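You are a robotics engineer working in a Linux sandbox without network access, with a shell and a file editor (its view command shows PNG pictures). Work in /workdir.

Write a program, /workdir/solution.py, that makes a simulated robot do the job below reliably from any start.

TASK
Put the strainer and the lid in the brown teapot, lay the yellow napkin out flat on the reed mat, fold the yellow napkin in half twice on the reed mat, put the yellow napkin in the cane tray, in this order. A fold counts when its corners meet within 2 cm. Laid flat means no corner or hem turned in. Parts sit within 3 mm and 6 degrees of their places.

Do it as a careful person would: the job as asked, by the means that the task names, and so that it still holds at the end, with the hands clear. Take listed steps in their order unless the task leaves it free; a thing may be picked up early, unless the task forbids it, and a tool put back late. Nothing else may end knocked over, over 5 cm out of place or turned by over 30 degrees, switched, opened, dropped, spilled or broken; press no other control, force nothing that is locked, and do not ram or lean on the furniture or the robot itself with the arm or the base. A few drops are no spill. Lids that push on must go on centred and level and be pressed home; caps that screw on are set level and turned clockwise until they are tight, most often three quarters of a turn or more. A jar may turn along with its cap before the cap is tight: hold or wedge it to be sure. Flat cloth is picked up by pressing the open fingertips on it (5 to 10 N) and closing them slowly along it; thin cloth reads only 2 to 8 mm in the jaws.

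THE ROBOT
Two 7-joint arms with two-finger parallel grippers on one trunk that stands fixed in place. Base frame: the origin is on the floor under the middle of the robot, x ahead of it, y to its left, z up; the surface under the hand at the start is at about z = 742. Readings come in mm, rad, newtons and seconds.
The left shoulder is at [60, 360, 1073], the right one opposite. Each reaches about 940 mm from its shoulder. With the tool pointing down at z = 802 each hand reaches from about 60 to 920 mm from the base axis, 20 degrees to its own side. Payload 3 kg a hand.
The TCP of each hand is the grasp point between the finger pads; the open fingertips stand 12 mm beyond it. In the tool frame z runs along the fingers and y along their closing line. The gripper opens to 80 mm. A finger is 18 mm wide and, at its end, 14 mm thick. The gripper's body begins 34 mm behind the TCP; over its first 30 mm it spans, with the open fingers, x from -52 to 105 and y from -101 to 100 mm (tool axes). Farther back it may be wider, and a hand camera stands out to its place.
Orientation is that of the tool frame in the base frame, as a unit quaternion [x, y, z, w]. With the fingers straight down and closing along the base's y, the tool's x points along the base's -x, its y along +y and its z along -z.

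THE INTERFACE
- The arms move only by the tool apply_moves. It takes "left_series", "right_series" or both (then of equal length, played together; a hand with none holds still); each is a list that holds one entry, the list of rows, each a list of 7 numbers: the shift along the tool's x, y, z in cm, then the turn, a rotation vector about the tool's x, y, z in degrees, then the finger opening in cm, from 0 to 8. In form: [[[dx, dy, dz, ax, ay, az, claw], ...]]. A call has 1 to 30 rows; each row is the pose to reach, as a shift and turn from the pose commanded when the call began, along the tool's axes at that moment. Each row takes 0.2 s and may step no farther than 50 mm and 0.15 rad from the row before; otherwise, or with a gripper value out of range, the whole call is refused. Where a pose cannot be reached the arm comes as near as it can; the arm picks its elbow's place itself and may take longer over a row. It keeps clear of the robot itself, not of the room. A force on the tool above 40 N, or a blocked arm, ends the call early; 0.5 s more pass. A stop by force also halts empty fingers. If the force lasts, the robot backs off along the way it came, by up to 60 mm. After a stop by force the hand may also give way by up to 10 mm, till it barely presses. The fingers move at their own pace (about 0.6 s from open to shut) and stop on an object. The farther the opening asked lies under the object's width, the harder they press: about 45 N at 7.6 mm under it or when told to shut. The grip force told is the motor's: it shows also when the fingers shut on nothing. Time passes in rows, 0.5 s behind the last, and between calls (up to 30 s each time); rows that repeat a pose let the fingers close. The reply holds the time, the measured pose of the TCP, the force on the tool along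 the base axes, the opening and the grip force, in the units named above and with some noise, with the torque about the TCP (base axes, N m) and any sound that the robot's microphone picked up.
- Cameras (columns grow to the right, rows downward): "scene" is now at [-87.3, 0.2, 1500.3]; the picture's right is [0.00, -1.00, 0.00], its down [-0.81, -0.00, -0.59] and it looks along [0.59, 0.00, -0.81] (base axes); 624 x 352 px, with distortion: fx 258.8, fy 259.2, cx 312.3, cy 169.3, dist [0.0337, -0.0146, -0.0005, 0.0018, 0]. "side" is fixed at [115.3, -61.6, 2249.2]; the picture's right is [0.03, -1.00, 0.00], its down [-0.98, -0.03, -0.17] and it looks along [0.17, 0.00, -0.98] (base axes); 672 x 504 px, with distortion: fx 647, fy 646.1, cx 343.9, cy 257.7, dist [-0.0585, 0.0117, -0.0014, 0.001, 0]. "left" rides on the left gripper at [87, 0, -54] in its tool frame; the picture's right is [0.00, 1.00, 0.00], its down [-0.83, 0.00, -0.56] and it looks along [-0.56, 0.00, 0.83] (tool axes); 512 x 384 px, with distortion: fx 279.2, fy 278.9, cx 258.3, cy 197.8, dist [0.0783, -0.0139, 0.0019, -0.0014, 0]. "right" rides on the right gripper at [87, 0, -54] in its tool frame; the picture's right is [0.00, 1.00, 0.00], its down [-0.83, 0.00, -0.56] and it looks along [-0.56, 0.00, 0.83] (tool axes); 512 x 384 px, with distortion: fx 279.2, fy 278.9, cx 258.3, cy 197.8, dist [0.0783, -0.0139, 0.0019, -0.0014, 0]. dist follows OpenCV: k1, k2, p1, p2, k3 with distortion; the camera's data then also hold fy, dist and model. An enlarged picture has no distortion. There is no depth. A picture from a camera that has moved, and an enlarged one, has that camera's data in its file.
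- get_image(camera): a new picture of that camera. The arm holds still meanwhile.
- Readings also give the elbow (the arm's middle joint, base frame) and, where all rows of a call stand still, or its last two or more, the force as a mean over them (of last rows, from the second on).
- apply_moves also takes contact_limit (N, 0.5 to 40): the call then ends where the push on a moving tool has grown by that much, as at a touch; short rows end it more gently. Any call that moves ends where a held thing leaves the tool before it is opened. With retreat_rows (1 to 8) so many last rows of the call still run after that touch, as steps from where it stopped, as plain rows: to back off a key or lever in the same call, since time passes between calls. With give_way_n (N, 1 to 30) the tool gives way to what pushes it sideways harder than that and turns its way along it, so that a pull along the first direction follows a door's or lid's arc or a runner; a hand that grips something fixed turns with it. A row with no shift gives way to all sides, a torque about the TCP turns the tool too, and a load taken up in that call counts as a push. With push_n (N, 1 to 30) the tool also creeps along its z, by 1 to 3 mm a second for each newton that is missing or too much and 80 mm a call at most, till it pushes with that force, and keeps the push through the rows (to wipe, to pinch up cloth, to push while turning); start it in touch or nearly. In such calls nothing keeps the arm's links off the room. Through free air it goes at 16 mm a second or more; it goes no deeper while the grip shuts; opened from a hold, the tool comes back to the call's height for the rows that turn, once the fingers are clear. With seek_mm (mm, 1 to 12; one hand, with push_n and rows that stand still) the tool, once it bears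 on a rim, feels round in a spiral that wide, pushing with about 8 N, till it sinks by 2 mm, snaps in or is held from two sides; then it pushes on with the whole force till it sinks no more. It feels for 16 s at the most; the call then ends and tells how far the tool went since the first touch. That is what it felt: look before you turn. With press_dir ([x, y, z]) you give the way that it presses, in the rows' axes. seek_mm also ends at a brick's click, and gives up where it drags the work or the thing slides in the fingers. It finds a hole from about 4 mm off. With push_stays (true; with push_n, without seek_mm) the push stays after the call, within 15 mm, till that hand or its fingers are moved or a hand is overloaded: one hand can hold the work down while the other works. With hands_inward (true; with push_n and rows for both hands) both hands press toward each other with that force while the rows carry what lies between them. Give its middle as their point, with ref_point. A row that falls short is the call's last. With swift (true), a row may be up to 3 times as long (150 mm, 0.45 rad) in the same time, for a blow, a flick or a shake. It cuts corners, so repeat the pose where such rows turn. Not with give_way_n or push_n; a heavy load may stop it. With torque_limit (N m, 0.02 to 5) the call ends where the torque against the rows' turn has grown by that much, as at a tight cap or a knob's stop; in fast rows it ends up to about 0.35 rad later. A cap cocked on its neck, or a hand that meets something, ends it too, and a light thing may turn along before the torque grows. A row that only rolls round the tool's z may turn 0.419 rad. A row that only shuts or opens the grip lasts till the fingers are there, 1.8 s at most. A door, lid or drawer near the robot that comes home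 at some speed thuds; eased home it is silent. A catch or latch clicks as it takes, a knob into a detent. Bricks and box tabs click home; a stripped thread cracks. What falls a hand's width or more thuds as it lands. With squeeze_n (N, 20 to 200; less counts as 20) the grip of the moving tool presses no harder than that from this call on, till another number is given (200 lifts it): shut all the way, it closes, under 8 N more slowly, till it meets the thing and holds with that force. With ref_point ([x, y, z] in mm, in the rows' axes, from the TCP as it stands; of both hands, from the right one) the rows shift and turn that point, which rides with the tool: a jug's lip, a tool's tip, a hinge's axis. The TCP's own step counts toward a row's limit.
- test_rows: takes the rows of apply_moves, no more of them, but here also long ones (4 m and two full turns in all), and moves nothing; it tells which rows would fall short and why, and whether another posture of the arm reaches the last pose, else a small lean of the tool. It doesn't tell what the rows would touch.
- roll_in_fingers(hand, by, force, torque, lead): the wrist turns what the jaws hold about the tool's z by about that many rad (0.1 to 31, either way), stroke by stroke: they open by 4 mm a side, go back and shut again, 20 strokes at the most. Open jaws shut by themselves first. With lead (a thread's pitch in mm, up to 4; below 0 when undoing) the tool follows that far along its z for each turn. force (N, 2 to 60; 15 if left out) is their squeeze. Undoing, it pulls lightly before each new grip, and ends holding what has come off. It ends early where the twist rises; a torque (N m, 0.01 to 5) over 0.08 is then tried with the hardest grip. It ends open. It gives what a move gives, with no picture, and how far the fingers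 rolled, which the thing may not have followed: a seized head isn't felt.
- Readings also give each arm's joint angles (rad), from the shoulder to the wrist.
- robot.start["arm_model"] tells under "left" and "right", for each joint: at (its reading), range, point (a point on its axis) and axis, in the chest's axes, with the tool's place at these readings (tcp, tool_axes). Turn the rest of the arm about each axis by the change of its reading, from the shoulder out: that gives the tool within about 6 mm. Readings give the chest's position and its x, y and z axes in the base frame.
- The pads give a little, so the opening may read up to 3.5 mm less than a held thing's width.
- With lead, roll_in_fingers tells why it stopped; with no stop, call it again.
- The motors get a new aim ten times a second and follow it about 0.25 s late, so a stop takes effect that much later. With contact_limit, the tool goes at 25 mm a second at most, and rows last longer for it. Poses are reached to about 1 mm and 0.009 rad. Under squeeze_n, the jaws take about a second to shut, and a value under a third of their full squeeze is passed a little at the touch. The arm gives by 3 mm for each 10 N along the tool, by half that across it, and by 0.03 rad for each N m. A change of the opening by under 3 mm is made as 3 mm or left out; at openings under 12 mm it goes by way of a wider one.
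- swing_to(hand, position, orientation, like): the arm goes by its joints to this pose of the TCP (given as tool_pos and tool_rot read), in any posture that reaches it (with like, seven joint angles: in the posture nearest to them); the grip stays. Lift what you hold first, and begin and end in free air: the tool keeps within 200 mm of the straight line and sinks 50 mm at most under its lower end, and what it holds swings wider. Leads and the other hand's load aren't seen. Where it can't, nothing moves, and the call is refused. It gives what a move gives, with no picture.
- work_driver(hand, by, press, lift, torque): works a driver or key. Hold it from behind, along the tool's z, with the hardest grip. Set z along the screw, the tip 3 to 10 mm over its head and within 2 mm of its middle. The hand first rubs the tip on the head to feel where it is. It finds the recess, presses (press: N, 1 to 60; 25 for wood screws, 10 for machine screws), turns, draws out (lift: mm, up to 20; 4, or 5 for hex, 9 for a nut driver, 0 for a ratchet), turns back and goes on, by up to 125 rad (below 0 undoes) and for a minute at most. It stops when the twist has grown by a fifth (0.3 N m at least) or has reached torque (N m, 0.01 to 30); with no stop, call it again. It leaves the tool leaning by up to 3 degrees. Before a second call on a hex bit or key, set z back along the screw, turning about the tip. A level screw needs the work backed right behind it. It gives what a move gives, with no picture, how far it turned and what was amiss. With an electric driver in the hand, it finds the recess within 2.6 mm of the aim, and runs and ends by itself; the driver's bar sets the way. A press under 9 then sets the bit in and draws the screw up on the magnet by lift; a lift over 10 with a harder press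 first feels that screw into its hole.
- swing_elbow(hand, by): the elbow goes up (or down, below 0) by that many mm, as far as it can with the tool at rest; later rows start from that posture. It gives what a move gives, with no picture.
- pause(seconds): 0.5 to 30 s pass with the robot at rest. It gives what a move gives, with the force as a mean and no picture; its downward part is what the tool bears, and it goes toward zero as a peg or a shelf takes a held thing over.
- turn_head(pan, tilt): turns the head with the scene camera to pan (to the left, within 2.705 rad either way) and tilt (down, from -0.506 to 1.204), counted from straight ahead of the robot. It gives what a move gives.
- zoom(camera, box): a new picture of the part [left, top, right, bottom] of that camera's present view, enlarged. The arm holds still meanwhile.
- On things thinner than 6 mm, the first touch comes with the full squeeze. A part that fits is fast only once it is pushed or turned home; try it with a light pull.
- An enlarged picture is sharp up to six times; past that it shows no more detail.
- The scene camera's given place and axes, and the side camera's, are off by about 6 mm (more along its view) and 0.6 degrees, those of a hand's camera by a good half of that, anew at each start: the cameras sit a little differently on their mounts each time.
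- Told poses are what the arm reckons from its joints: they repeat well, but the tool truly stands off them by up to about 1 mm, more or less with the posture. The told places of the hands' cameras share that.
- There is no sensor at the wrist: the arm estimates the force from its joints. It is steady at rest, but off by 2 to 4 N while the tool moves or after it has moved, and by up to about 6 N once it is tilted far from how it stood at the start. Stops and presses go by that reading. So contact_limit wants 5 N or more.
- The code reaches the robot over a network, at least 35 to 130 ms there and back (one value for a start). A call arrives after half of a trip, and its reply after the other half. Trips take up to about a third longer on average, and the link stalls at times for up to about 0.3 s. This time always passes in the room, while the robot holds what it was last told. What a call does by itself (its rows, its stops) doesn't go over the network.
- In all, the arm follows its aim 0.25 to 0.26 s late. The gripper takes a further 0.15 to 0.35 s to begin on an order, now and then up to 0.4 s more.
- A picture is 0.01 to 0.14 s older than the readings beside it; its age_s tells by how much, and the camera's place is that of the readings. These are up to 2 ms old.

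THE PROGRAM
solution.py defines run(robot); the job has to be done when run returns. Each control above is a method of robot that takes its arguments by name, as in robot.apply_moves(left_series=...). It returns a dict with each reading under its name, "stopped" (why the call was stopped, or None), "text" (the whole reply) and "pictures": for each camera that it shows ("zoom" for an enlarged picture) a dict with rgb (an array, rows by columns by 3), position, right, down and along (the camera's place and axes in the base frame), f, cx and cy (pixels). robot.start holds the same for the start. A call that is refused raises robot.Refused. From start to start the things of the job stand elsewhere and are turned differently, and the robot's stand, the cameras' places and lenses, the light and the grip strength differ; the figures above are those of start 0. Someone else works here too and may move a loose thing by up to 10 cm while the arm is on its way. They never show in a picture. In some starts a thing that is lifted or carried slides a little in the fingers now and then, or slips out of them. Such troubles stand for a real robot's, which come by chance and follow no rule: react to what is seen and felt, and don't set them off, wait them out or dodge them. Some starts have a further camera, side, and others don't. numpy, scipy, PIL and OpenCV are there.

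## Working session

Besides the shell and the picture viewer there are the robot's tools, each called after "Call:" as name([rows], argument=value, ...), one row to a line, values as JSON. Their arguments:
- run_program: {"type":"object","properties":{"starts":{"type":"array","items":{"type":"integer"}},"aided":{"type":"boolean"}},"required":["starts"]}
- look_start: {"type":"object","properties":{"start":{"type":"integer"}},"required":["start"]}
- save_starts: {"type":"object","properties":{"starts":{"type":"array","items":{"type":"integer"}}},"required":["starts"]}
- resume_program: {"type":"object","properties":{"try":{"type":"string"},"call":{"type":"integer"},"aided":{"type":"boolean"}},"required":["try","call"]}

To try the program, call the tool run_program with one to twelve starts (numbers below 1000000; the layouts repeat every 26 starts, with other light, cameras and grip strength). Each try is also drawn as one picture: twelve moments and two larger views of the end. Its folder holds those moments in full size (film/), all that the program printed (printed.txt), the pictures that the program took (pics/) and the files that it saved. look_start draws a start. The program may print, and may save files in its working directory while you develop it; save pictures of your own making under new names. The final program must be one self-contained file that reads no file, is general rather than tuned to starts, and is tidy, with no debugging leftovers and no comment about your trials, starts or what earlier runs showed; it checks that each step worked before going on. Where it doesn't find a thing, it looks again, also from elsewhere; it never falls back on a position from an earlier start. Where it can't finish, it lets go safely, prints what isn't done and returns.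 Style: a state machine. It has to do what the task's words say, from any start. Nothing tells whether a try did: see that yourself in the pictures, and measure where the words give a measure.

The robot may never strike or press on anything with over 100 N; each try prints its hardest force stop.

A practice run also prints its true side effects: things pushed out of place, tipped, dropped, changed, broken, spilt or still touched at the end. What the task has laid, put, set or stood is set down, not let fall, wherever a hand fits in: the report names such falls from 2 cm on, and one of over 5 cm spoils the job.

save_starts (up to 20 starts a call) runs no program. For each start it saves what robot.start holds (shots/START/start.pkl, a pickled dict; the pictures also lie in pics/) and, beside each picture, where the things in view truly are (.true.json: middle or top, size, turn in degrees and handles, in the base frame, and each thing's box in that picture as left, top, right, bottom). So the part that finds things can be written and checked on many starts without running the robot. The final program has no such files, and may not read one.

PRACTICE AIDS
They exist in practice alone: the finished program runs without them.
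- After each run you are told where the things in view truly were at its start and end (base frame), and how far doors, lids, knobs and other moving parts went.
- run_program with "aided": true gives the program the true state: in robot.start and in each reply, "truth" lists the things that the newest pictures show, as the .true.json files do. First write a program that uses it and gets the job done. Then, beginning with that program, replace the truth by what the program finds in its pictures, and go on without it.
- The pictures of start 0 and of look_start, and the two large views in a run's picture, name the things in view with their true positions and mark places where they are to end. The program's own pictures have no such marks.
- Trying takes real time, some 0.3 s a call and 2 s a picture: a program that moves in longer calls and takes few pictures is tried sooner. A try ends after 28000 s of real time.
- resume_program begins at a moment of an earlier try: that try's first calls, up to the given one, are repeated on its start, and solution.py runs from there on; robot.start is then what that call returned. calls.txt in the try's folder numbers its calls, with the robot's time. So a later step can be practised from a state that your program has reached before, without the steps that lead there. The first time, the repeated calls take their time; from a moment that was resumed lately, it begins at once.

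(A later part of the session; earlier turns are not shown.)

```bash
cd /workdir; show(){ sed -n "/^\[$2 /,/^\[$3 /p" runs/080_start$1/log.txt | grep -v "STAGE\|QUAD" | cut -c1-$4; }; grep -n "STATE stow\|STATE fold_\|STOP\|move False" runs/080_start165/log.txt runs/080_start176/log.txt runs/080_start175/log.txt runs/080_start172/log.txt | cut -d: -f1,3- | sed 's/runs.080_start//; s/.log.txt//' | cut -c1-250
```

```text
165:[24 38s 57]    STOP stopped in row 5 (left hand): the force on the tool changed by as much as was asked; the c [58.4, 80.0]
165:[24 38s 57]    move False {'left': (0.0, 0.0)}
165:[40 62s 96]    STOP stopped in row 14 (right hand): the force on the tool changed by as much as was asked; the [80.0, 57.6]
165:[40 62s 96]    move False {'right': (0.0, 0.0)}
165:[55 84s 135]    STOP stopped in row 5 (left hand): the force on the tool changed by as much as was asked; the c [16.8, 79.6]
165:[55 84s 135]    move False {'left': (0.0, 0.0)}
165:[70 107s 167]    STOP stopped in row 7 (right hand): the force on the tool changed by as much as was asked; the  [79.6, 16.8]
165:[70 107s 167]    move False {'right': (0.0, 0.0)}
165:[158 294s 614] STATE fold_once
165:[177 338s 739] STATE fold_again
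165:[190 375s 870] STATE stow
165:[193 388s 902]    STOP stopped in row 22 (right hand): the held thing left the tool; the commanded pose is now th [79.6, 12.8]
165:[193 388s 902]    move False {'right': (0.0, 0.0)}
165:[200 398s 923] STATE stow
165:[291 605s 1564] STATE fold_once
165:[310 655s 1702] STATE fold_again
165:[320 683s 1786] STATE fold_again
165:[334 720s 1896] STATE stow
176:[27 47s 80]    STOP stopped in row 14 (right hand): the force on the tool changed by as much as was asked; the [80.1, 57.4]
176:[27 47s 80]    move False {'right': (0.0, 0.0)}
176:[42 69s 119]    STOP stopped in row 5 (left hand): the force on the tool changed by as much as was asked; the c [16.8, 79.5]
176:[42 69s 119]    move False {'left': (0.0, 0.0)}
176:[57 93s 153]    STOP stopped in row 7 (right hand): the force on the tool changed by as much as was asked; the  [79.8, 16.8]
176:[57 93s 153]    move False {'right': (0.0, 0.0)}
176:[124 242s 572] STATE fold_once
176:[143 289s 720] STATE fold_again
176:[154 323s 825] STATE fold_again
176:[169 366s 958] STATE stow
176:[172 380s 996]    STOP stopped in row 22 (right hand): the held thing left the tool; the commanded pose is now th [80.1, 12.0]
176:[172 380s 996]    move False {'right': (0.0, 0.0)}
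176:[180 393s 1025] STATE stow
175:[23 36s 55]    STOP stopped in row 5 (left hand): the force on the tool changed by as much as was asked; the c [58.4, 80.0]
175:[23 36s 55]    move False {'left': (0.0, 0.0)}
175:[33 50s 78]    STOP stopped in row 12 (right hand): the held thing left the tool; the commanded pose is now th [80.0, 0.0]
175:[33 50s 78]    move False {'right': (0.0, 0.0)}
175:[50 77s 128]    STOP stopped in row 14 (right hand): the force on the tool changed by as much as was asked; the [80.0, 57.5]
175:[50 77s 128]    move False {'right': (0.0, 0.0)}
175:[65 98s 159]    STOP stopped in row 5 (left hand): the force on the tool changed by as much as was asked; the c [16.8, 79.5]
175:[65 98s 159]    move False {'left': (0.0, 0.0)}
175:[80 119s 191]    STOP stopped in row 7 (right hand): the force on the tool changed by as much as was asked; the  [79.8, 16.9]
175:[80 119s 191]    move False {'right': (0.0, 0.0)}
175:[137 249s 533] STATE fold_once
175:[147 276s 597] STATE fold_once
175:[150 283s 611]    STOP stopped in row 8 (right hand): the force on the tool passed its limit at 40 N (the reading [21.6, 26.0]
175:[150 283s 611]    move False {'left': (0.0, 0.0), 'right': (0.0, 0.0)}
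175:[156 293s 631] STATE fold_once
175:[159 300s 647]    STOP stopped in row 7 (right hand): the force on the tool passed its limit at 40 N (the reading [30.4, 28.3]
175:[159 300s 647]    move False {'left': (0.0, 0.0), 'right': (0.0, 0.0)}
175:[189 370s 790] STATE fold_once
175:[192 377s 804]    STOP stopped in row 8 (right hand): the force on the tool passed its limit at 40 N (the reading [26.5, 23.3]
175:[192 377s 804]    move False {'left': (0.0, 0.0), 'right': (0.0, 0.0)}
175:[207 411s 867] STATE fold_once
175:[210 418s 880]    STOP stopped in row 9 (left hand): the force on the tool passed its limit at 40 N (the readings [13.3, 21.8]
175:[210 418s 880]    move False {'left': (0.0, 0.0), 'right': (0.0, 0.0)}
175:[211 419s 882]    STOP stopped in row 1 (right hand): the force on the tool passed its limit at 40 N (the reading [2.9, 12.0]
175:[211 419s 882]    move False {'left': (0.0, 0.0), 'right': (0.0, 0.0)}
175:[249 504s 1088] STATE fold_once
175:[270 551s 1235] STATE fold_again
175:[284 596s 1377] STATE stow
172:[23 35s 62]    STOP stopped in row 5 (left hand): the force on the tool changed by as much as was asked; the c [57.5, 80.0]
172:[23 35s 62]    move False {'left': (0.0, 0.0)}
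172:[38 58s 104]    STOP stopped in row 14 (right hand): the force on the tool changed by as much as was asked; the [79.5, 58.0]
172:[38 58s 104]    move False {'right': (0.0, 0.0)}
172:[52 77s 134]    STOP stopped in row 6 (left hand): the held thing left the tool; the commanded pose is now the  [0.0, 80.0]
172:[52 77s 134]    move False {'left': (0.0, 0.0)}
172:[65 94s 162]    STOP stopped in row 5 (left hand): the force on the tool changed by as much as was asked; the c [16.8, 80.0]
172:[65 94s 162]    move False {'left': (0.0, 0.0)}
172:[80 116s 202]    STOP stopped in row 7 (right hand): the force on the tool changed by as much as was asked; the  [79.8, 17.0]
172:[80 116s 202]    move False {'right': (0.0, 0.0)}
172:[210 399s 1097] STATE fold_once
172:[229 444s 1233] STATE fold_again
172:[233 451s 1254]    move False {'left': (0.0, 0.0), 'right': (0.0, 0.0)}
172:[237 459s 1266] STATE fold_again
172:[240 468s 1289]    STOP stopped in row 8 (right hand): the force on the tool passed its limit at 40 N (the reading [31.2, 30.2]
172:[240 468s 1289]    move False {'left': (0.0, 0.0), 'right': (0.0, 0.0)}
172:[247 479s 1315] STATE fold_again
172:[250 488s 1334]    STOP stopped in row 8 (right hand): the force on the tool passed its limit at 40 N (the reading [31.0, 32.0]
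172:[250 488s 1334]    move False {'left': (0.0, 0.0), 'right': (0.0, 0.0)}
172:[253 494s 1354]    move False {'right': (0.0, 0.0), 'left': (0.0, 0.0)}
172:[260 506s 1373] STATE fold_again
172:[269 541s 1499]    move False {'left': (0.0, 0.0), 'right': (0.0, 0.0)}
172:[271 545s 1503]    move False {'left': (0.0, 0.0)}
172:[277 555s 1519] STATE stow
172:[296 599s 1689]    move False {'left': (0.0, 0.0)}
172:[301 617s 1731]    STOP stopped in row 26 (left hand): the arm was blocked (arm near the other arm); the commanded [43.8, 80.0]
172:[301 617s 1731]    move False {'left': (0.0, 0.0), 'right': (0.0, 0.0)}
172:[303 619s 1735]    move False {'left': (0.0, 0.0)}
172:[305 620s 1737]    move False {'left': (0.0, 0.0)}
172:[309 638s 1765]    move False {'left': (0.0, 0.0), 'right': (0.0, 0.0)}
172:[311 639s 1767]    move False {'right': (0.0, 0.0)}
172:[313 647s 1777]    move False {'left': (0.0, 0.0)}
172:[315 647s 1779]    move False {'left': (0.0, 0.0)}
172:[320 664s 1803]    move False {'left': (0.0, 0.0), 'right': (1.7, 0.005)}
172:[323 667s 1808]    move False {'left': (0.0, 0.0)}
172:[325 668s 1809]    move False {'left': (0.0, 0.0)}
172:[329 682s 1831]    move False {'left': (0.0, 0.0), 'right': (0.0, 0.0)}
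172:[331 686s 1836]    move False {'left': (0.0, 0.0)}
172:[333 686s 1838]    move False {'left': (0.0, 0.0)}
172:[337 704s 1864]    move False {'left': (0.0, 0.0), 'right': (0.0, 0.0)}
172:[339 707s 1866]    move False {'left': (0.0, 0.0)}
172:[341 708s 1867]    move False {'left': (0.0, 0.0)}
172:[345 725s 1890]    move False {'left': (0.0, 0.0), 'right': (0.0, 0.0)}
172:[348 727s 1893]    move False {'left': (0.0, 0.0)}
172:[350 728s 1894]    move False {'left': (0.0, 0.0)}
172:[355 744s 1918]    move False {'left': (0.0, 0.0), 'right': (0.0, 0.0)}
172:[357 747s 1921]    move False {'left': (0.0, 0.0)}
172:[359 748s 1923]    move False {'left': (0.0, 0.0)}
172:[363 764s 1940]    move False {'left': (0.0, 0.0), 'right': (0.0, 0.0)}
172:[365 766s 1942]    move False {'left': (0.0, 0.0)}
172:[367 767s 1943]    move False {'left': (0.0, 0.0)}
172:[371 780s 1964]    STOP stopped in row 25 (left hand): the arm was blocked (arm near the other arm); the commanded [43.8, 80.0]
172:[371 780s 1964]    move False {'left': (0.0, 0.0), 'right': (0.0, 0.0)}
172:[374 784s 1969]    move False {'left': (0.0, 0.0)}
172:[376 785s 1970]    move False {'left': (0.0, 0.0)}
172:[380 800s 1993]    move False {'left': (0.0, 0.0), 'right': (0.0, 0.0)}
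172:[382 804s 1997]    move False {'left': (0.0, 0.0)}
172:[384 804s 1999]    move False {'left': (0.0, 0.0)}
172:[388 819s 2018]    STOP stopped in row 24 (left hand): the arm was blocked (arm near the other arm); the commanded [43.8, 80.0]
172:[388 819s 2018]    move False {'left': (0.0, 0.0), 'right': (0.0, 0.0)}
172:[390 822s 2020]    move False {'left': (0.0, 0.0)}
172:[392 822s 2021]    move False {'left': (0.0, 0.0)}
172:[396 836s 2041]    STOP stopped in row 23 (left hand): the arm was blocked (arm near the other arm); the commanded [43.8, 80.0]
172:[396 836s 2041]    move False {'left': (0.0, 0.0), 'right': (0.0, 0.0)}
172:[398 839s 2045]    move False {'left': (0.0, 0.0)}
172:[400 839s 2046]    move False {'left': (0.0, 0.0)}
```

```bash
cd /workdir; wc -l dev/*.py tools/*; cat dev/p_head.py dev/p_core.py
```

```text
    77 dev/base0.py
    14 dev/d_draw.py
   182 dev/d_job.py
    36 dev/d_log.py
    21 dev/d_resume.py
   110 dev/d_trace.py
    24 dev/e1.py
    21 dev/e2.py
    99 dev/e3.py
    23 dev/e4.py
   120 dev/e5.py
   205 dev/e6.py
   378 dev/p_cloth.py
   302 dev/p_core.py
   169 dev/p_eyes.py
   232 dev/p_fold.py
     4 dev/p_head.py
    61 dev/p_job.py
   211 dev/p_outline.py
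   115 dev/p_shapes.py
   175 dev/p_teapot.py
    51 dev/t1.py
    21 dev/x1.py
    26 dev/x2.py
    24 dev/x3.py
    24 dev/x4.py
    33 dev/x5.py
     1 dev/x_again.py
   122 dev/x_exp.py
    25 dev/x_film.py
   149 dev/x_lab.py
   117 dev/x_lab2.py
    73 dev/x_lab3.py
     1 dev/x_until.py
     2 dev/x_var.py
     2 tools/b.sh
     9 tools/big.py
    18 tools/closes.py
    19 tools/common.py
    21 tools/corn2.py
    31 tools/corners.py
    24 tools/cz.py
    16 tools/drawn.py
    19 tools/ex.py
    35 tools/fake.py
    21 tools/flaws.py
    18 tools/flawstat.py
    12 tools/folds.py
    11 tools/hand.py
    24 tools/layers.py
    16 tools/lifts.py
     6 tools/mk.sh
     9 tools/mont.py
    13 tools/naps.py
     8 tools/ov2.py
    17 tools/overview.py
    15 tools/plans.py
    19 tools/preflat.py
    16 tools/probe.py
    20 tools/quaderr.py
    22 tools/reach.py
    15 tools/rows.py
    18 tools/seq.py
    17 tools/smoke.py
     5 tools/snaps.py
    29 tools/spread.py
    33 tools/stages.py
    29 tools/strip.py
     7 tools/sub.py
    17 tools/tagged.py
  3859 total
"""Puts the strainer and the lid in the teapot, lays the napkin out flat, folds it twice and stows it in the tray.

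Lengths are in mm and angles in degrees, in the robot's base frame. Job at the end of the file is the state machine.
"""
import copy
from collections import Counter, namedtuple
from itertools import product

import cv2
import numpy as np
from scipy.ndimage import gaussian_filter1d, maximum_filter1d, median_filter
from scipy.optimize import least_squares
from scipy.spatial.transform import Rotation

HANDS = ("left", "right")
SIDE = {"left": 1.0, "right": -1.0}
UP = np.array([0.0, 0.0, 1.0])
FINGERS_DOWN = np.diag([-1.0, 1.0, -1.0])
FINGERTIP = 12.0          # mm from the TCP to the end of the fingers
FINGER_WIDTH = 18.0
WRIST_BACK, WRIST_SIDE = 207.0, 88.0
ARM_SPAN = 702.0          # shoulder to wrist, a little short of the stretched arm
SAFE_HEIGHT = 890.0       # the fingers pass over everything on the table

# A stop on a hand's way. None keeps a value; step is the length of a row in mm.
To = namedtuple("To", "position rotation claw step", defaults=(None, None, None, 45.0))


# ---------------------------------------------------------------- geometry

def unit(v):
    v = np.asarray(v, float)
    return v / max(np.linalg.norm(v), 1e-9)


def dist(a, b):
    return float(np.linalg.norm(np.asarray(a, float) - np.asarray(b, float)))


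def heading(v):
    return float(np.degrees(np.arctan2(v[1], v[0])))


def along(degrees):
    return np.array([np.cos(np.radians(degrees)), np.sin(np.radians(degrees))])


def wrap(degrees):
    return (degrees + 180.0) % 360.0 - 180.0


def across(v):
    """The plane vector turned a quarter to the left."""
    return np.array([-v[1], v[0]], float)


def at(xy, z):
    return np.array([xy[0], xy[1], z], float)


def turn(axis, degrees):
    return Rotation.from_rotvec(unit(axis) * np.radians(degrees)).as_matrix()


def tool(yaw, tilt=0.0):
    """Fingers down, the camera behind them as seen along yaw; tilt swings the fingers toward yaw."""
    return turn(UP, yaw) @ turn([0, -1, 0], tilt) @ FINGERS_DOWN


def fingertip_drop(rotation, claw):
    """How far the lowest edge of the fingertips lies under the TCP."""
    return float(np.abs(rotation[2]) @ [FINGER_WIDTH / 2, claw / 2 + 7, FINGERTIP])


def other(hand):
    return HANDS[hand == "left"]


def yaw_of(rotation):
    q = Rotation.from_matrix(rotation @ FINGERS_DOWN).as_quat()
    return wrap(2 * np.degrees(np.arctan2(q[2], q[3])))


# ---------------------------------------------------------------- arms

class Arms:
    """Moves the two hands through poses given in the base frame."""

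    def __init__(self, robot):
        self.robot = robot
        self.reading = dict(robot.start)
        self.aim = {h: self.pose(h) for h in HANDS}
        self.claw = {h: min(self.opening(h), 80.0) if self.grip(h) < 3 else 0.0 for h in HANDS}
        chest = np.array(robot.start["chest position"])
        self.shoulder = {h: chest + robot.start["arm_model"][h]["point"][0] for h in HANDS}

    def pose(self, hand):
        return (np.array(self.reading[hand + "_tool_pos"], float),
                Rotation.from_quat(self.reading[hand + "_tool_rot"]).as_matrix())

    def opening(self, hand):
        return self.reading[hand + "_opening"]

    def grip(self, hand):
        return self.reading[hand + "_grasp_force"]

    def force(self, hand):
        return np.array(self.reading[hand + "_ft_force"], float)

    def call(self, name, **arguments):
        reply = getattr(self.robot, name)(**arguments)
        self.reading.update(reply)
        return reply

    def bearing(self, hand, point):
        return heading(np.asarray(point)[:2] - self.shoulder[hand][:2])

    def spare(self, hand, position, rotation):
        """How many mm of reach the arm has left at this pose."""
        axis = rotation[:, 2]
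        d = position - WRIST_BACK * axis - self.shoulder[hand]
        lengthwise = d @ axis
        return ARM_SPAN - np.hypot(lengthwise, np.linalg.norm(d - lengthwise * axis) - WRIST_SIDE)

    def leaned(self, hand, position, rotation, stretch=0.0):
        """The rotation, with the fingers swung outward as far as it takes to reach the position."""
        hinge = at(-across(along(self.bearing(hand, position))), 0)
        options = [turn(hinge, a) @ rotation for a in range(0, 61, 3)]
        spare = [self.spare(hand, position, r) + stretch for r in options]
        return next((r for r, s in zip(options, spare) if s >= 0), options[int(np.argmax(spare))])

    def roll(self, hand, position, yaw):
        """How far the wrist is rolled from the middle of its range."""
        return wrap(yaw - self.bearing(hand, position) + 45 * SIDE[hand])

    def rows(self, hand, poses):
        p0, r0 = self.aim[hand]
        return [[float(v) for v in (*(r0.T @ (p - p0) / 10),
                                    *Rotation.from_matrix(r0.T @ r).as_rotvec(degrees=True), claw / 10)]
                for p, r, claw in poses]

    def unwound(self, hand, position, rotation):
        """A pose as six numbers that blend without taking the wrist through its end stop."""
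        yaw = yaw_of(rotation)
        lean = Rotation.from_matrix(turn(UP, -yaw) @ rotation @ FINGERS_DOWN).as_rotvec(degrees=True)
        yaw = self.roll(hand, position, yaw) + self.bearing(hand, position) - 45 * SIDE[hand]
        return np.r_[position, yaw, lean[:2]]

    def trace(self, ways):
        """Cuts the ways of the hands into rows of equal number."""
        now = {h: To(*self.aim[h], self.claw[h]) for h in ways}
        poses = {h: [] for h in ways}
        for k in range(max(map(len, ways.values()))):
            ends, count = {}, 1
            for h, way in ways.items():
                goal = To(*(old if new is None else new for old, new in zip(now[h], way[min(k, len(way) - 1)])))
                ends[h] = self.unwound(h, *now[h][:2]), self.unwound(h, *goal[:2])
                change = ends[h][1] - ends[h][0]
                count = max(count, int(np.ceil(np.linalg.norm(change[:3]) / goal.step)),
                            int(np.ceil((abs(change[3]) + np.linalg.norm(change[4:])) / 8.4)))
                now[h] = goal
            for h in ways:
                for v in np.linspace(*ends[h], count + 1)[1:]:
                    lean = Rotation.from_rotvec([v[4], v[5], 0], degrees=True).as_matrix()
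                    poses[h].append((v[:3], turn(UP, v[3]) @ lean @ FINGERS_DOWN, now[h].claw))
        return poses

    def move(self, ways, rest=0, lead=False, **options):
        """Plays the ways together. True if every hand got to the end of its way.

        The fingers answer later than the arm; with lead they get their orders a row early.
        """
        poses = {h: p + p[-1:] * rest for h, p in self.trace(ways).items()}
        if lead:
            poses = {h: [(*now[:2], then[2]) for now, then in zip(p, p[1:] + p[-1:])] for h, p in poses.items()}
        for first in range(0, len(next(iter(poses.values()))), 30):
            part = {h: p[first:first + 30] for h, p in poses.items()}
            reply = self.call("apply_moves", **{h + "_series": [self.rows(h, p)] for h, p in part.items()}, **options)
            arrived = not reply["stopped"]
            for h, p in part.items():
                position, rotation, self.claw[h] = p[-1]
                off = dist(self.pose(h)[0], position) > 12 or \
                    Rotation.from_matrix(rotation.T @ self.pose(h)[1]).magnitude() > 0.06
                self.aim[h] = self.pose(h) if reply["stopped"] or off else (position, rotation)
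                arrived &= not off
            if not arrived:
                return False
        return True

    def clear(self, ways):
        """True if the hands can go these ways without falling short."""
        series = {}
        for h, poses in self.trace(ways).items():
            picked = np.linspace(len(poses) - 1, 0, min(len(poses), 30)).round().astype(int)[::-1]
            series[h + "_series"] = [self.rows(h, [poses[k] for k in picked])]
        try:
            return not any("fall short" in key for key in self.robot.test_rows(**series))
        except self.robot.Refused:
            return False

    def swing(self, hand, position, rotation, **options):
        try:
            self.call("swing_to", hand=hand, position=position.tolist(),
                      orientation=Rotation.from_matrix(rotation).as_quat().tolist(), **options)
        except self.robot.Refused:
            return False
        self.aim[hand] = self.pose(hand)
        return True

    def unwind(self, hand):
        """Brings a twisted upper arm back into the plane of the arm, with the tool left where it is."""
        joints = [float(j) for j in self.reading[hand + "_joint angles"]]
        if abs(joints[2]) > 0.55 and self.aim[hand][0][2] > SAFE_HEIGHT + 30:
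            joints[0] = -SIDE[hand] * float(np.radians(self.bearing(hand, self.aim[hand][0])))
            joints[2] = joints[4] = 0.0
            self.swing(hand, *self.aim[hand], like=joints)

    def travel(self, goals):
        """Lifts the hands off the work and apart, and takes them to their goals in free air."""
        gap = (self.aim["left"][0] - self.aim["right"][0])[:2]
        apart = at(unit(gap), 0) * max(340 - np.linalg.norm(gap), 0) / 2
        goals = {h: goal._replace(rotation=self.aim[h][1]) if goal.rotation is None else goal for h, goal in goals.items()}
        ways = {h: [To(self.raised(h, 790), step=30), To(self.raised(h, SAFE_HEIGHT) + SIDE[h] * apart), goal]
                for h, goal in goals.items()}
        arrived = self.move(ways, rest=1)
        for hand in sorted(goals, key=lambda h: -SIDE[h] * goals[h].position[1]):
            self.unwind(hand)
            if not (arrived or self.move({hand: [To(self.raised(hand, SAFE_HEIGHT + 50)), goals[hand]]}, rest=1)):
                self.swing(hand, *goals[hand][:2])
        return all(dist(self.aim[h][0], goal.position) < 10 for h, goal in goals.items())

    def settle(self, hand):
        """Takes up what the hand is off its aim."""
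        self.move({hand: [To(2 * self.aim[hand][0] - self.pose(hand)[0])]})

    def shifted(self, hand, by):
        return self.aim[hand][0] + np.asarray(by, float)

    def raised(self, hand, z):
        """Straight above the hand, no lower than z."""
        return at(self.aim[hand][0], max(self.aim[hand][0][2], z))


# ---------------------------------------------------------------- cameras

class View:
    """A picture with its camera."""

    def __init__(self, picture, gain=1.0):
        self.rgb = np.ascontiguousarray(picture["rgb"] * gain, np.float32)
        self.position = np.array(picture["position"], float)
        self.axes = np.array([picture[k] for k in ("right", "down", "along")], float)
        self.focal = np.array([picture["f"], picture.get("fy", picture["f"])], float)
        self.centre = np.array([picture["cx"], picture["cy"]], float)
        self.distortion = np.array(picture.get("dist", np.zeros(5)), float)
        self.size = np.array(self.rgb.shape[1::-1], float)

    def remounted(self, error):
        """The same view from a camera that is shifted (mm) and turned (degrees) along its own axes."""
        view = copy.copy(self)
        view.position = self.position + error[:3] @ self.axes
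        view.axes = Rotation.from_rotvec(error[3:], degrees=True).as_matrix() @ self.axes
        return view

    def pixels(self, points):
        local = (np.asarray(points, float) - self.position) @ self.axes.T
        depth = np.maximum(local[..., 2], 1e-3)
        x, y = np.clip(local[..., 0] / depth, -2, 2), np.clip(local[..., 1] / depth, -2, 2)
        k1, k2, p1, p2, k3 = self.distortion
        r = np.minimum(x * x + y * y, 3.0)
        gain = 1 + r * (k1 + r * (k2 + r * k3))
        return np.stack([x * gain + 2 * p1 * x * y + p2 * (r + 2 * x * x),
                         y * gain + 2 * p2 * x * y + p1 * (r + 2 * y * y)], -1) * self.focal + self.centre

    def rays(self, pixels):
        flat = (np.asarray(pixels, float).reshape(-1, 2) - self.centre) / self.focal
        flat = cv2.undistortPoints(flat[:, None], np.eye(3), self.distortion)[:, 0]
        return np.c_[flat, np.ones(len(flat))] @ self.axes

    def on_plane(self, pixels, z):
        rays = self.rays(pixels)
        return self.position[:2] + rays[:, :2] * ((z - self.position[2]) / rays[:, 2])[:, None]


class Plan:
    """A view drawn onto a level plane: rows run along the base's x, columns along its y."""

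    def __init__(self, view, middle, half, z, scale=1.0):
        self.origin = np.asarray(middle, float)[:2] - half
        self.scale, self.eye = scale, view.position - z * UP
        count = np.ceil(2 * np.broadcast_to(half, 2) / scale).astype(int)
        grid = np.stack(np.meshgrid(np.arange(count[0]), np.arange(count[1]), indexing="ij"), -1)
        self.grid = self.origin + grid * scale
        uv = view.pixels(np.dstack([self.grid, np.full(count, z)])).astype(np.float32)
        self.seen = ((uv > 1) & (uv < view.size - 2)).all(-1)
        self.rgb = cv2.remap(view.rgb, uv[..., 0], uv[..., 1], cv2.INTER_LINEAR)

    def points(self, pixels):
        return self.origin + np.asarray(pixels, float)[..., ::-1] * self.scale

    def lifted(self, point, height):
        """Where a thing truly is that shows at this point but stands this high over the plane."""
        return point + (self.eye[:2] - point) * height / self.eye[2]

    def pixels(self, points):
        return ((np.asarray(points, float)[..., :2] - self.origin) / self.scale)[..., ::-1]
```

```bash
cd /workdir; cat dev/p_fold.py
```

```text
# ---------------------------------------------------------------- folding and stowing the napkin

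# The way of the held edge over the crease: how far along and how high, in lengths of the flap.
ARC = ((0.3, 0.45), (0.65, 0.8), (1.0, 1.0), (1.35, 0.78), (1.65, 0.5), (1.88, 0.2))
# A fold is made with the hands (the one farther from the robot first) this far in from the sides and tilted by this
# much. Only upright fingers get under two loose layers, so the hand at the first crease makes room.
INSETS = ((14.0, 14.0), (14.0, 10.0))
TILTS = ((0.0, 0.0), (0.0, MOST_TILT))
PAST = (5.0, 5.0)         # mm that the edge is taken past the far end, since the flap draws back
# An edge of one, two or four layers is scooped with the outer finger dipped by this many degrees and the fingertips
# aimed this far under the mat's top. This bite of it is taken, while the inner finger creeps inward by this much,
# and it is let go at this height.
Style = namedtuple("Style", "dip firm bite creep height")
STYLES = (Style(0.5, 3.0, 28.0, 0.0, 4.0), Style(0.7, 3.0, 38.0, 0.0, 6.0), Style(1.5, 5.0, 40.0, 10.0, 9.0))
ROLLED_UP = 6.5           # loose corners that read thicker in the jaws would slip out
# An edge of the napkin: where the hands meet it, the way out from it, and the hands that meet loose corners.
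Edge = namedtuple("Edge", "pair outward loose", defaults=((),))
Fold = namedtuple("Fold", "near over far")
STRIP_GAP, PACKET_GAP = 17.0, 21.0  # how far apart corners may look; in a picture the tips look a little wider apart
# The packet is towed over the rim with its end trailing: how far from its goal the fingers are, how high and how fast.
TOW = ((165, 88, 20), (75, 87, 18), (42, 56, 15), (15, 28, 15), (0, 9, 8))


def corners_of(middle, angle, length, width):
    """A rectangle whose long side has this heading: near right, far right, far left and near left."""
    forward = along((angle + 90) % 180 - 90)
    return middle + np.array([[-1, -1], [1, -1], [1, 1], [-1, 1]]) @ np.array([length * forward, width * across(forward)]) / 2


class EdgeWork(ClothWork):
    """Taking up an edge with all its layers, and laying it down."""

    @property
    def style(self):
        """The style for the layers that there are; each miss makes the next scoop deeper."""
        style, misses = STYLES[len(self.creases)], min(self.misses, 2)
        return style._replace(dip=style.dip + 0.6 * misses, firm=style.firm + misses, bite=style.bite + 3 * misses)

    def edge_stops(self, edge, dip, steps):
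        """A step tells how far inside the edge the inner finger stands, the opening, the height and the pace."""
        pair = edge.pair._replace(dip=-dip * np.sign(edge.outward @ along(edge.pair.angle - 90)))
        return [self.pair_stop(moved(pair, (claw / 2 - inside) * edge.outward), above, claw, step) for inside, claw, above, step in steps]

    def approach_edge(self, edge):
        return self.pair_approach(moved(edge.pair, (4 - self.style.bite / 2) * edge.outward), self.style.bite + 8)

    def take_edge(self, edge, hands):
        """The inner finger pins the edge while the outer one scoops it up. If a layer is missed, the edge is put back."""
        arms, (dip, firm, bite, creep, _) = self.arms, self.style
        down = self.approach_edge(edge)[hands != HANDS:]
        closing = [(bite + creep * shut, (bite + 8) * (1 - shut), -firm, 3) for shut in (0, *np.linspace(0, 1, 12), 1)]
        rising = [(bite + creep, 0, 5, 3), (bite + max(creep, 8), 0, 22, 8)]
        if arms.move(self.joined(down, hands)) and arms.move(self.joined(self.edge_stops(edge, dip, closing), hands), lead=True):
            if not any(self.layer_left(edge, hand) for hand in edge.loose):
                self.lift(self.joined(self.edge_stops(edge, dip, rising), hands), rest=1)
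                if all(arms.opening(h) > 0.8 for h in hands) and all(arms.opening(h) < ROLLED_UP for h in edge.loose):
                    return True
            self.lay_edge(edge, hands)
        self.put_down(hands)
        self.misses += 1
        return False

    def layer_left(self, edge, hand):
        """True if cloth still lies where the outer finger of this hand has swept over the edge."""
        view, sideways = self.eyes.view(hand), along(edge.pair.angle)
        probes = [at(edge.pair.middle + (SIDE[hand] * edge.pair.span / 2 + aside) * sideways - inside * edge.outward, MAT_Z + 1)
                  for inside in np.linspace(3, self.style.bite - 23, 3) for aside in (-4, 0, 4)]
        columns, rows = np.clip(view.pixels(probes), 0, view.size - 1).astype(int).T
        return np.sum(tint(view.rgb[rows, columns])[:, 1] > 0.45) > 2

    def laying_stops(self, edge):
        """The stops for letting go with the inner finger at rest, and for stroking the edge flat while that finger pins it."""
        bite, height = self.style.bite, self.style.height
        opening = [(bite, claw, height, 5) for claw in (0, 8, 16, 24, 24)]
        back = [(bite, 24, 50, 14), (66, 4, 50, 35), (66, 4, 12, 14), (66, 4, height - 7, 3)]
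        stroke = [(66, claw, height - 7, 9) for claw in np.linspace(4, 74, 14)] + [(66, 74, 45, 12)]
        return self.edge_stops(edge, -2.2, opening + back), self.edge_stops(edge, -2.2, stroke)

    def lay_edge(self, edge, hands):
        for stops in self.laying_stops(edge):
            self.arms.move(self.joined(stops, hands), lead=True)


class FoldStates(EdgeWork):
    """Each fold takes the near end by its two corners and lays it on the far end."""

    def plan_fold(self, quad, tilt=0.0):
        """The fold of this quad, whose corners are near right, far right, far left and near left."""
        folds, (dip, _, bite, _, height) = len(self.creases), self.style
        insets, tilts = np.array([INSETS[folds], np.maximum(TILTS[folds], tilt)])[:, ::1 if quad[3, 0] > quad[0, 0] else -1]
        near, far = (Pair((left + right + unit(left - right) * np.diff(insets)) / 2, heading(left - right),
                          dist(left, right) - insets.sum(), tilts, dip) for left, right in (quad[[3, 0]], quad[[2, 1]]))
        forward = unit(far.middle - near.middle)
        far = Pair(far.middle + PAST[folds] * forward, far.angle, near.span, tilts, 2.2)
        first, last = moved(near, bite * forward), moved(far, -bite * forward)
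        over = [self.pair_stop(blend(first, last, way / 2), rise * dist(first.middle, last.middle) / 2, step=22) for way, rise in ARC]
        loose = [h for h in HANDS if not folds or SIDE[h] * along(near.angle) @ self.creases[0] <= 0]
        return Fold(Edge(near, -forward, loose), over + [self.pair_stop(last, height + 6, step=10)], Edge(far, forward))

    def awkwardness(self, plan):
        """How near the ends of the fold come to the limits of the arms or to the teapot."""
        cost = 0.0
        for stop in (self.approach_edge(plan.near)[-1], *self.laying_stops(plan.far)[1][-2:]):
            for hand, (position, rotation, *_) in stop.items():
                spare = self.arms.spare(hand, position, rotation)
                cost += max(40 - spare, 0) + 0.4 * max(spare - 290, 0) + 500 * abs(rotation[2, 1])
                cost += 5 * max(165 - dist(position[:2], self.table.pot), 0)
        return cost / 3

    def places_on_mat(self, half):
        """Middles at which a thing that reaches this far along x and y lies well within the mat."""
        room = np.minimum(MAT_HALF - 10 - np.asarray(half), 70)
        return [self.table.mat + room * (x, y) for x in (-1, 0, 1) for y in (-0.3, 0.4, 1)]

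    def can_fold(self, plan):
        return self.possible(self.joined(self.approach_edge(plan.near) + plan.over + self.laying_stops(plan.far)[1][-2:]))

    def fold(self, quad):
        self.count("folding the napkin", 30)
        plan = next(filter(self.can_fold, (self.plan_fold(quad, tilt) for tilt in (0, 3, 6))), None)
        if plan is None:
            return self.turn_strip if self.creases else self.draw_near
        if self.take_edge(plan.near, HANDS):
            if self.carry_over(plan.over):
                self.lay_edge(plan.far, HANDS)
                self.napkin_at, self.misses = (quad.sum(0) + 2 * quad[1:3].sum(0)) / 8, 0
                self.creases.append(plan.near.outward)
            self.put_down(HANDS)
        return self.check_fold if self.creases else self.spread

    def carry_over(self, stops):
        return self.arms.move(self.joined(stops), rest=1)

    def fold_once(self):
        return self.fold(self.quad)

    def draw_near(self):
        middle, angle = self.quad.mean(0), self.crosswise()
        if not self.slide(middle - 60 * along(angle - 90), angle, self.work_place(58) - middle, 90 - angle):
            return self.lay_again
        return self.spread

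    def strip_places(self, middle):
        """How the strip may lie for the second fold, as (heading, middle, fold), the handiest first."""
        options = []
        for goal in (33, 147):
            corners = corners_of(np.zeros(2), goal, NAPKIN, NAPKIN / 2)
            options += [(goal, place, self.plan_fold(place + corners)) for place in self.places_on_mat(corners.max(0))]
        return sorted(options, key=lambda o: self.awkwardness(o[2]) + 0.05 * dist(o[1], middle))

    def turn_strip(self):
        """Slides the strip round until it points away, as far as the arms need to work side by side at its ends."""
        self.count("turning the napkin", 16)
        middle, _, long = self.napkin.box()
        angle = heading(long) % 180
        for goal, place, plan in self.strip_places(middle):
            if self.can_fold(plan) and self.slide(middle, angle, place - middle, goal - angle):
                self.creases[0] = along(heading(self.creases[0]) + goal - angle)
                return self.check_fold
        return self.start_over

    def fold_again(self):
        return self.fold(self.napkin.lengthwise())

    def lies_folded(self, napkin):
        """True if the outline is the rectangle that the folds so far should leave, and the corners meet."""
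        _, short, long = napkin.box()
        size, sides = np.linalg.norm([short, long], axis=1), [napkin.side_toward(crease) for crease in self.creases]
        if np.abs(size - 8 - (NAPKIN / 2, NAPKIN / len(sides))).max() > 19 or napkin.area < 0.85 * size.prod():
            return False
        if len(sides) == 2:
            return napkin.gap(*sides, 9) < PACKET_GAP
        quad = napkin.lengthwise()
        return all(napkin.gap(sides[0], sign * long, 4) < STRIP_GAP for sign in (1, -1)) \
            and max(dist(*quad[[0, 3]]), dist(*quad[1:3])) < NAPKIN / 2 + 10

    def check_fold(self):
        self.napkin = self.see_napkin()
        if not self.lies_folded(self.napkin):
            return self.start_over
        if len(self.creases) == 1:
            return self.fold_again if abs(self.creases[0][1]) > 0.7 else self.turn_strip
        self.done("fold the napkin in half twice")
        self.table.find_tray()
        return self.stow

    def start_over(self):
        self.count("folding the napkin afresh", 6)
        self.held, self.stalls, self.widest, self.misses, self.creases = [], 0, 0.0, 0, []
        for what in ("spreading the napkin", "smoothing the napkin", "drawing the napkin taut"):
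            del self.tries[what]
        return self.spread

    def stow(self):
        """Takes the packet by its last crease and tows it, its open end trailing, over the rim into the tray."""
        self.count("stowing the napkin", 10)
        arms, table, hand = self.arms, self.table, "right"
        outward, course = unit(self.napkin.side_toward(self.creases[1])), along(table.tray_yaw - 90)
        spot = self.napkin.nearest(self.napkin.box()[0] + NAPKIN / 4 * outward)
        place = table.tray - 50 * along(table.tray_yaw)
        end, swing = place + 40 * course, wrap(heading(course) - heading(outward))
        yaw = min((heading(outward) + 90, heading(outward) - 90),
                  key=lambda y: max(abs(arms.roll(hand, spot, y)), abs(arms.roll(hand, end, y + swing))))
        edge = Edge(Pair(spot, yaw, 0.0, 0.0), outward)
        arms.travel({hand: self.approach_edge(edge)[0][hand]._replace(position=at(spot, SAFE_HEIGHT)),
                     other(hand): self.eyes.parked(other(hand), spot)})
        if not self.take_edge(edge, [hand]):
            return self.check_fold
        knots = np.array([arms.aim[hand][0][:2], spot + 10 * outward + 30 * course, end - 280 * course, end - 220 * course])
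        way = []
        for share in np.linspace(0, 1, 9)[1:]:
            point = np.array([1, 3, 3, 1]) * share ** np.arange(4) * (1 - share) ** np.arange(3, -1, -1) @ knots
            way.append(self.stop(hand, point, tool(yaw + swing * min(1.4 * share, 1)), 40 + 30 * share, 0, 20))
        way += [self.stop(hand, end - back * course, tool(yaw + swing), above, 0, step) for back, above, step in TOW]
        arrived = arms.move({hand: way})
        self.creases = [along(heading(crease) + yaw_of(arms.aim[hand][1]) - yaw) for crease in self.creases]
        if not arrived:
            self.put_down([hand])
            return self.check_fold
        arms.move({hand: [To(), To(arms.shifted(hand, at(12 * course, 0)), claw=24.0, step=4), To(),
                          To(arms.shifted(hand, at(12 * course, 30)), step=10)]})
        self.napkin_at, self.misses = place, 0
        return self.check_stowed

    def check_stowed(self):
        napkin = self.see_napkin()
        if not (self.lies_folded(napkin) and self.table.in_tray(napkin.edge, 3).all()):
            return self.start_over
        self.done("put the napkin in the tray")
        return None
```

```bash
cd /workdir; cat dev/p_job.py
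```

```text
# ---------------------------------------------------------------- the job

class Job(TeapotStates, SpreadStates, FoldStates):
    """Each state is a method that does one step and returns the next state, or None at the end."""

    STEPS = ("put the strainer in the teapot", "put the lid on the teapot", "lay the napkin out flat",
             "fold the napkin in half twice", "put the napkin in the tray")

    def __init__(self, robot):
        self.arms = Arms(robot)
        self.eyes = Eyes(self.arms)
        self.table = Table(self.arms, self.eyes)
        self.chance = np.random.default_rng(0)
        self.tries, self.steps_done = Counter(), 0
        self.part, self.spot, self.foot, self.hand, self.clutter = STRAINER, None, None, None, {}
        self.napkin, self.napkin_at, self.plan = None, None, None
        self.held, self.stalls, self.widest, self.misses = [], 0, 0.0, 0
        self.quad, self.flaw, self.worst, self.cures = None, None, 0, np.zeros(8, int)
        self.creases = []  # for each fold made, the way from the napkin's middle to the crease

    def count(self, what, limit):
        self.tries[what] += 1
        if self.tries[what] > limit:
            raise Stuck(f"{what} did not work")

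    def done(self, step):
        self.steps_done = self.STEPS.index(step) + 1

    def undo(self, step):
        self.steps_done = self.STEPS.index(step)

    def survey(self):
        self.table.find_mat()
        self.table.find_tray()
        return self.find_part

    def withdraw(self):
        """Sets down what a hand may still have and takes both hands away."""
        for hand in HANDS:
            if self.arms.claw[hand] == 0:
                if self.arms.opening(hand) > 0.8:
                    self.arms.move({hand: [To(at(self.arms.aim[hand][0], MAT_Z + 20), step=5)]}, contact_limit=5)
                self.arms.move({hand: [To(claw=80.0), To()]})
        self.arms.travel({hand: self.eyes.parked(hand, (0, 0)) for hand in HANDS})

    def work(self):
        state = self.survey
        try:
            while state:
                state = state()
        except (Stuck, self.arms.robot.Refused) as trouble:
            print(f"Stopped: {trouble}.")
        self.withdraw()
        left = self.STEPS[self.steps_done:]
        print("Not done: " + "; ".join(left) + "." if left else "All steps are done.")


def run(robot):
    Job(robot).work()
```

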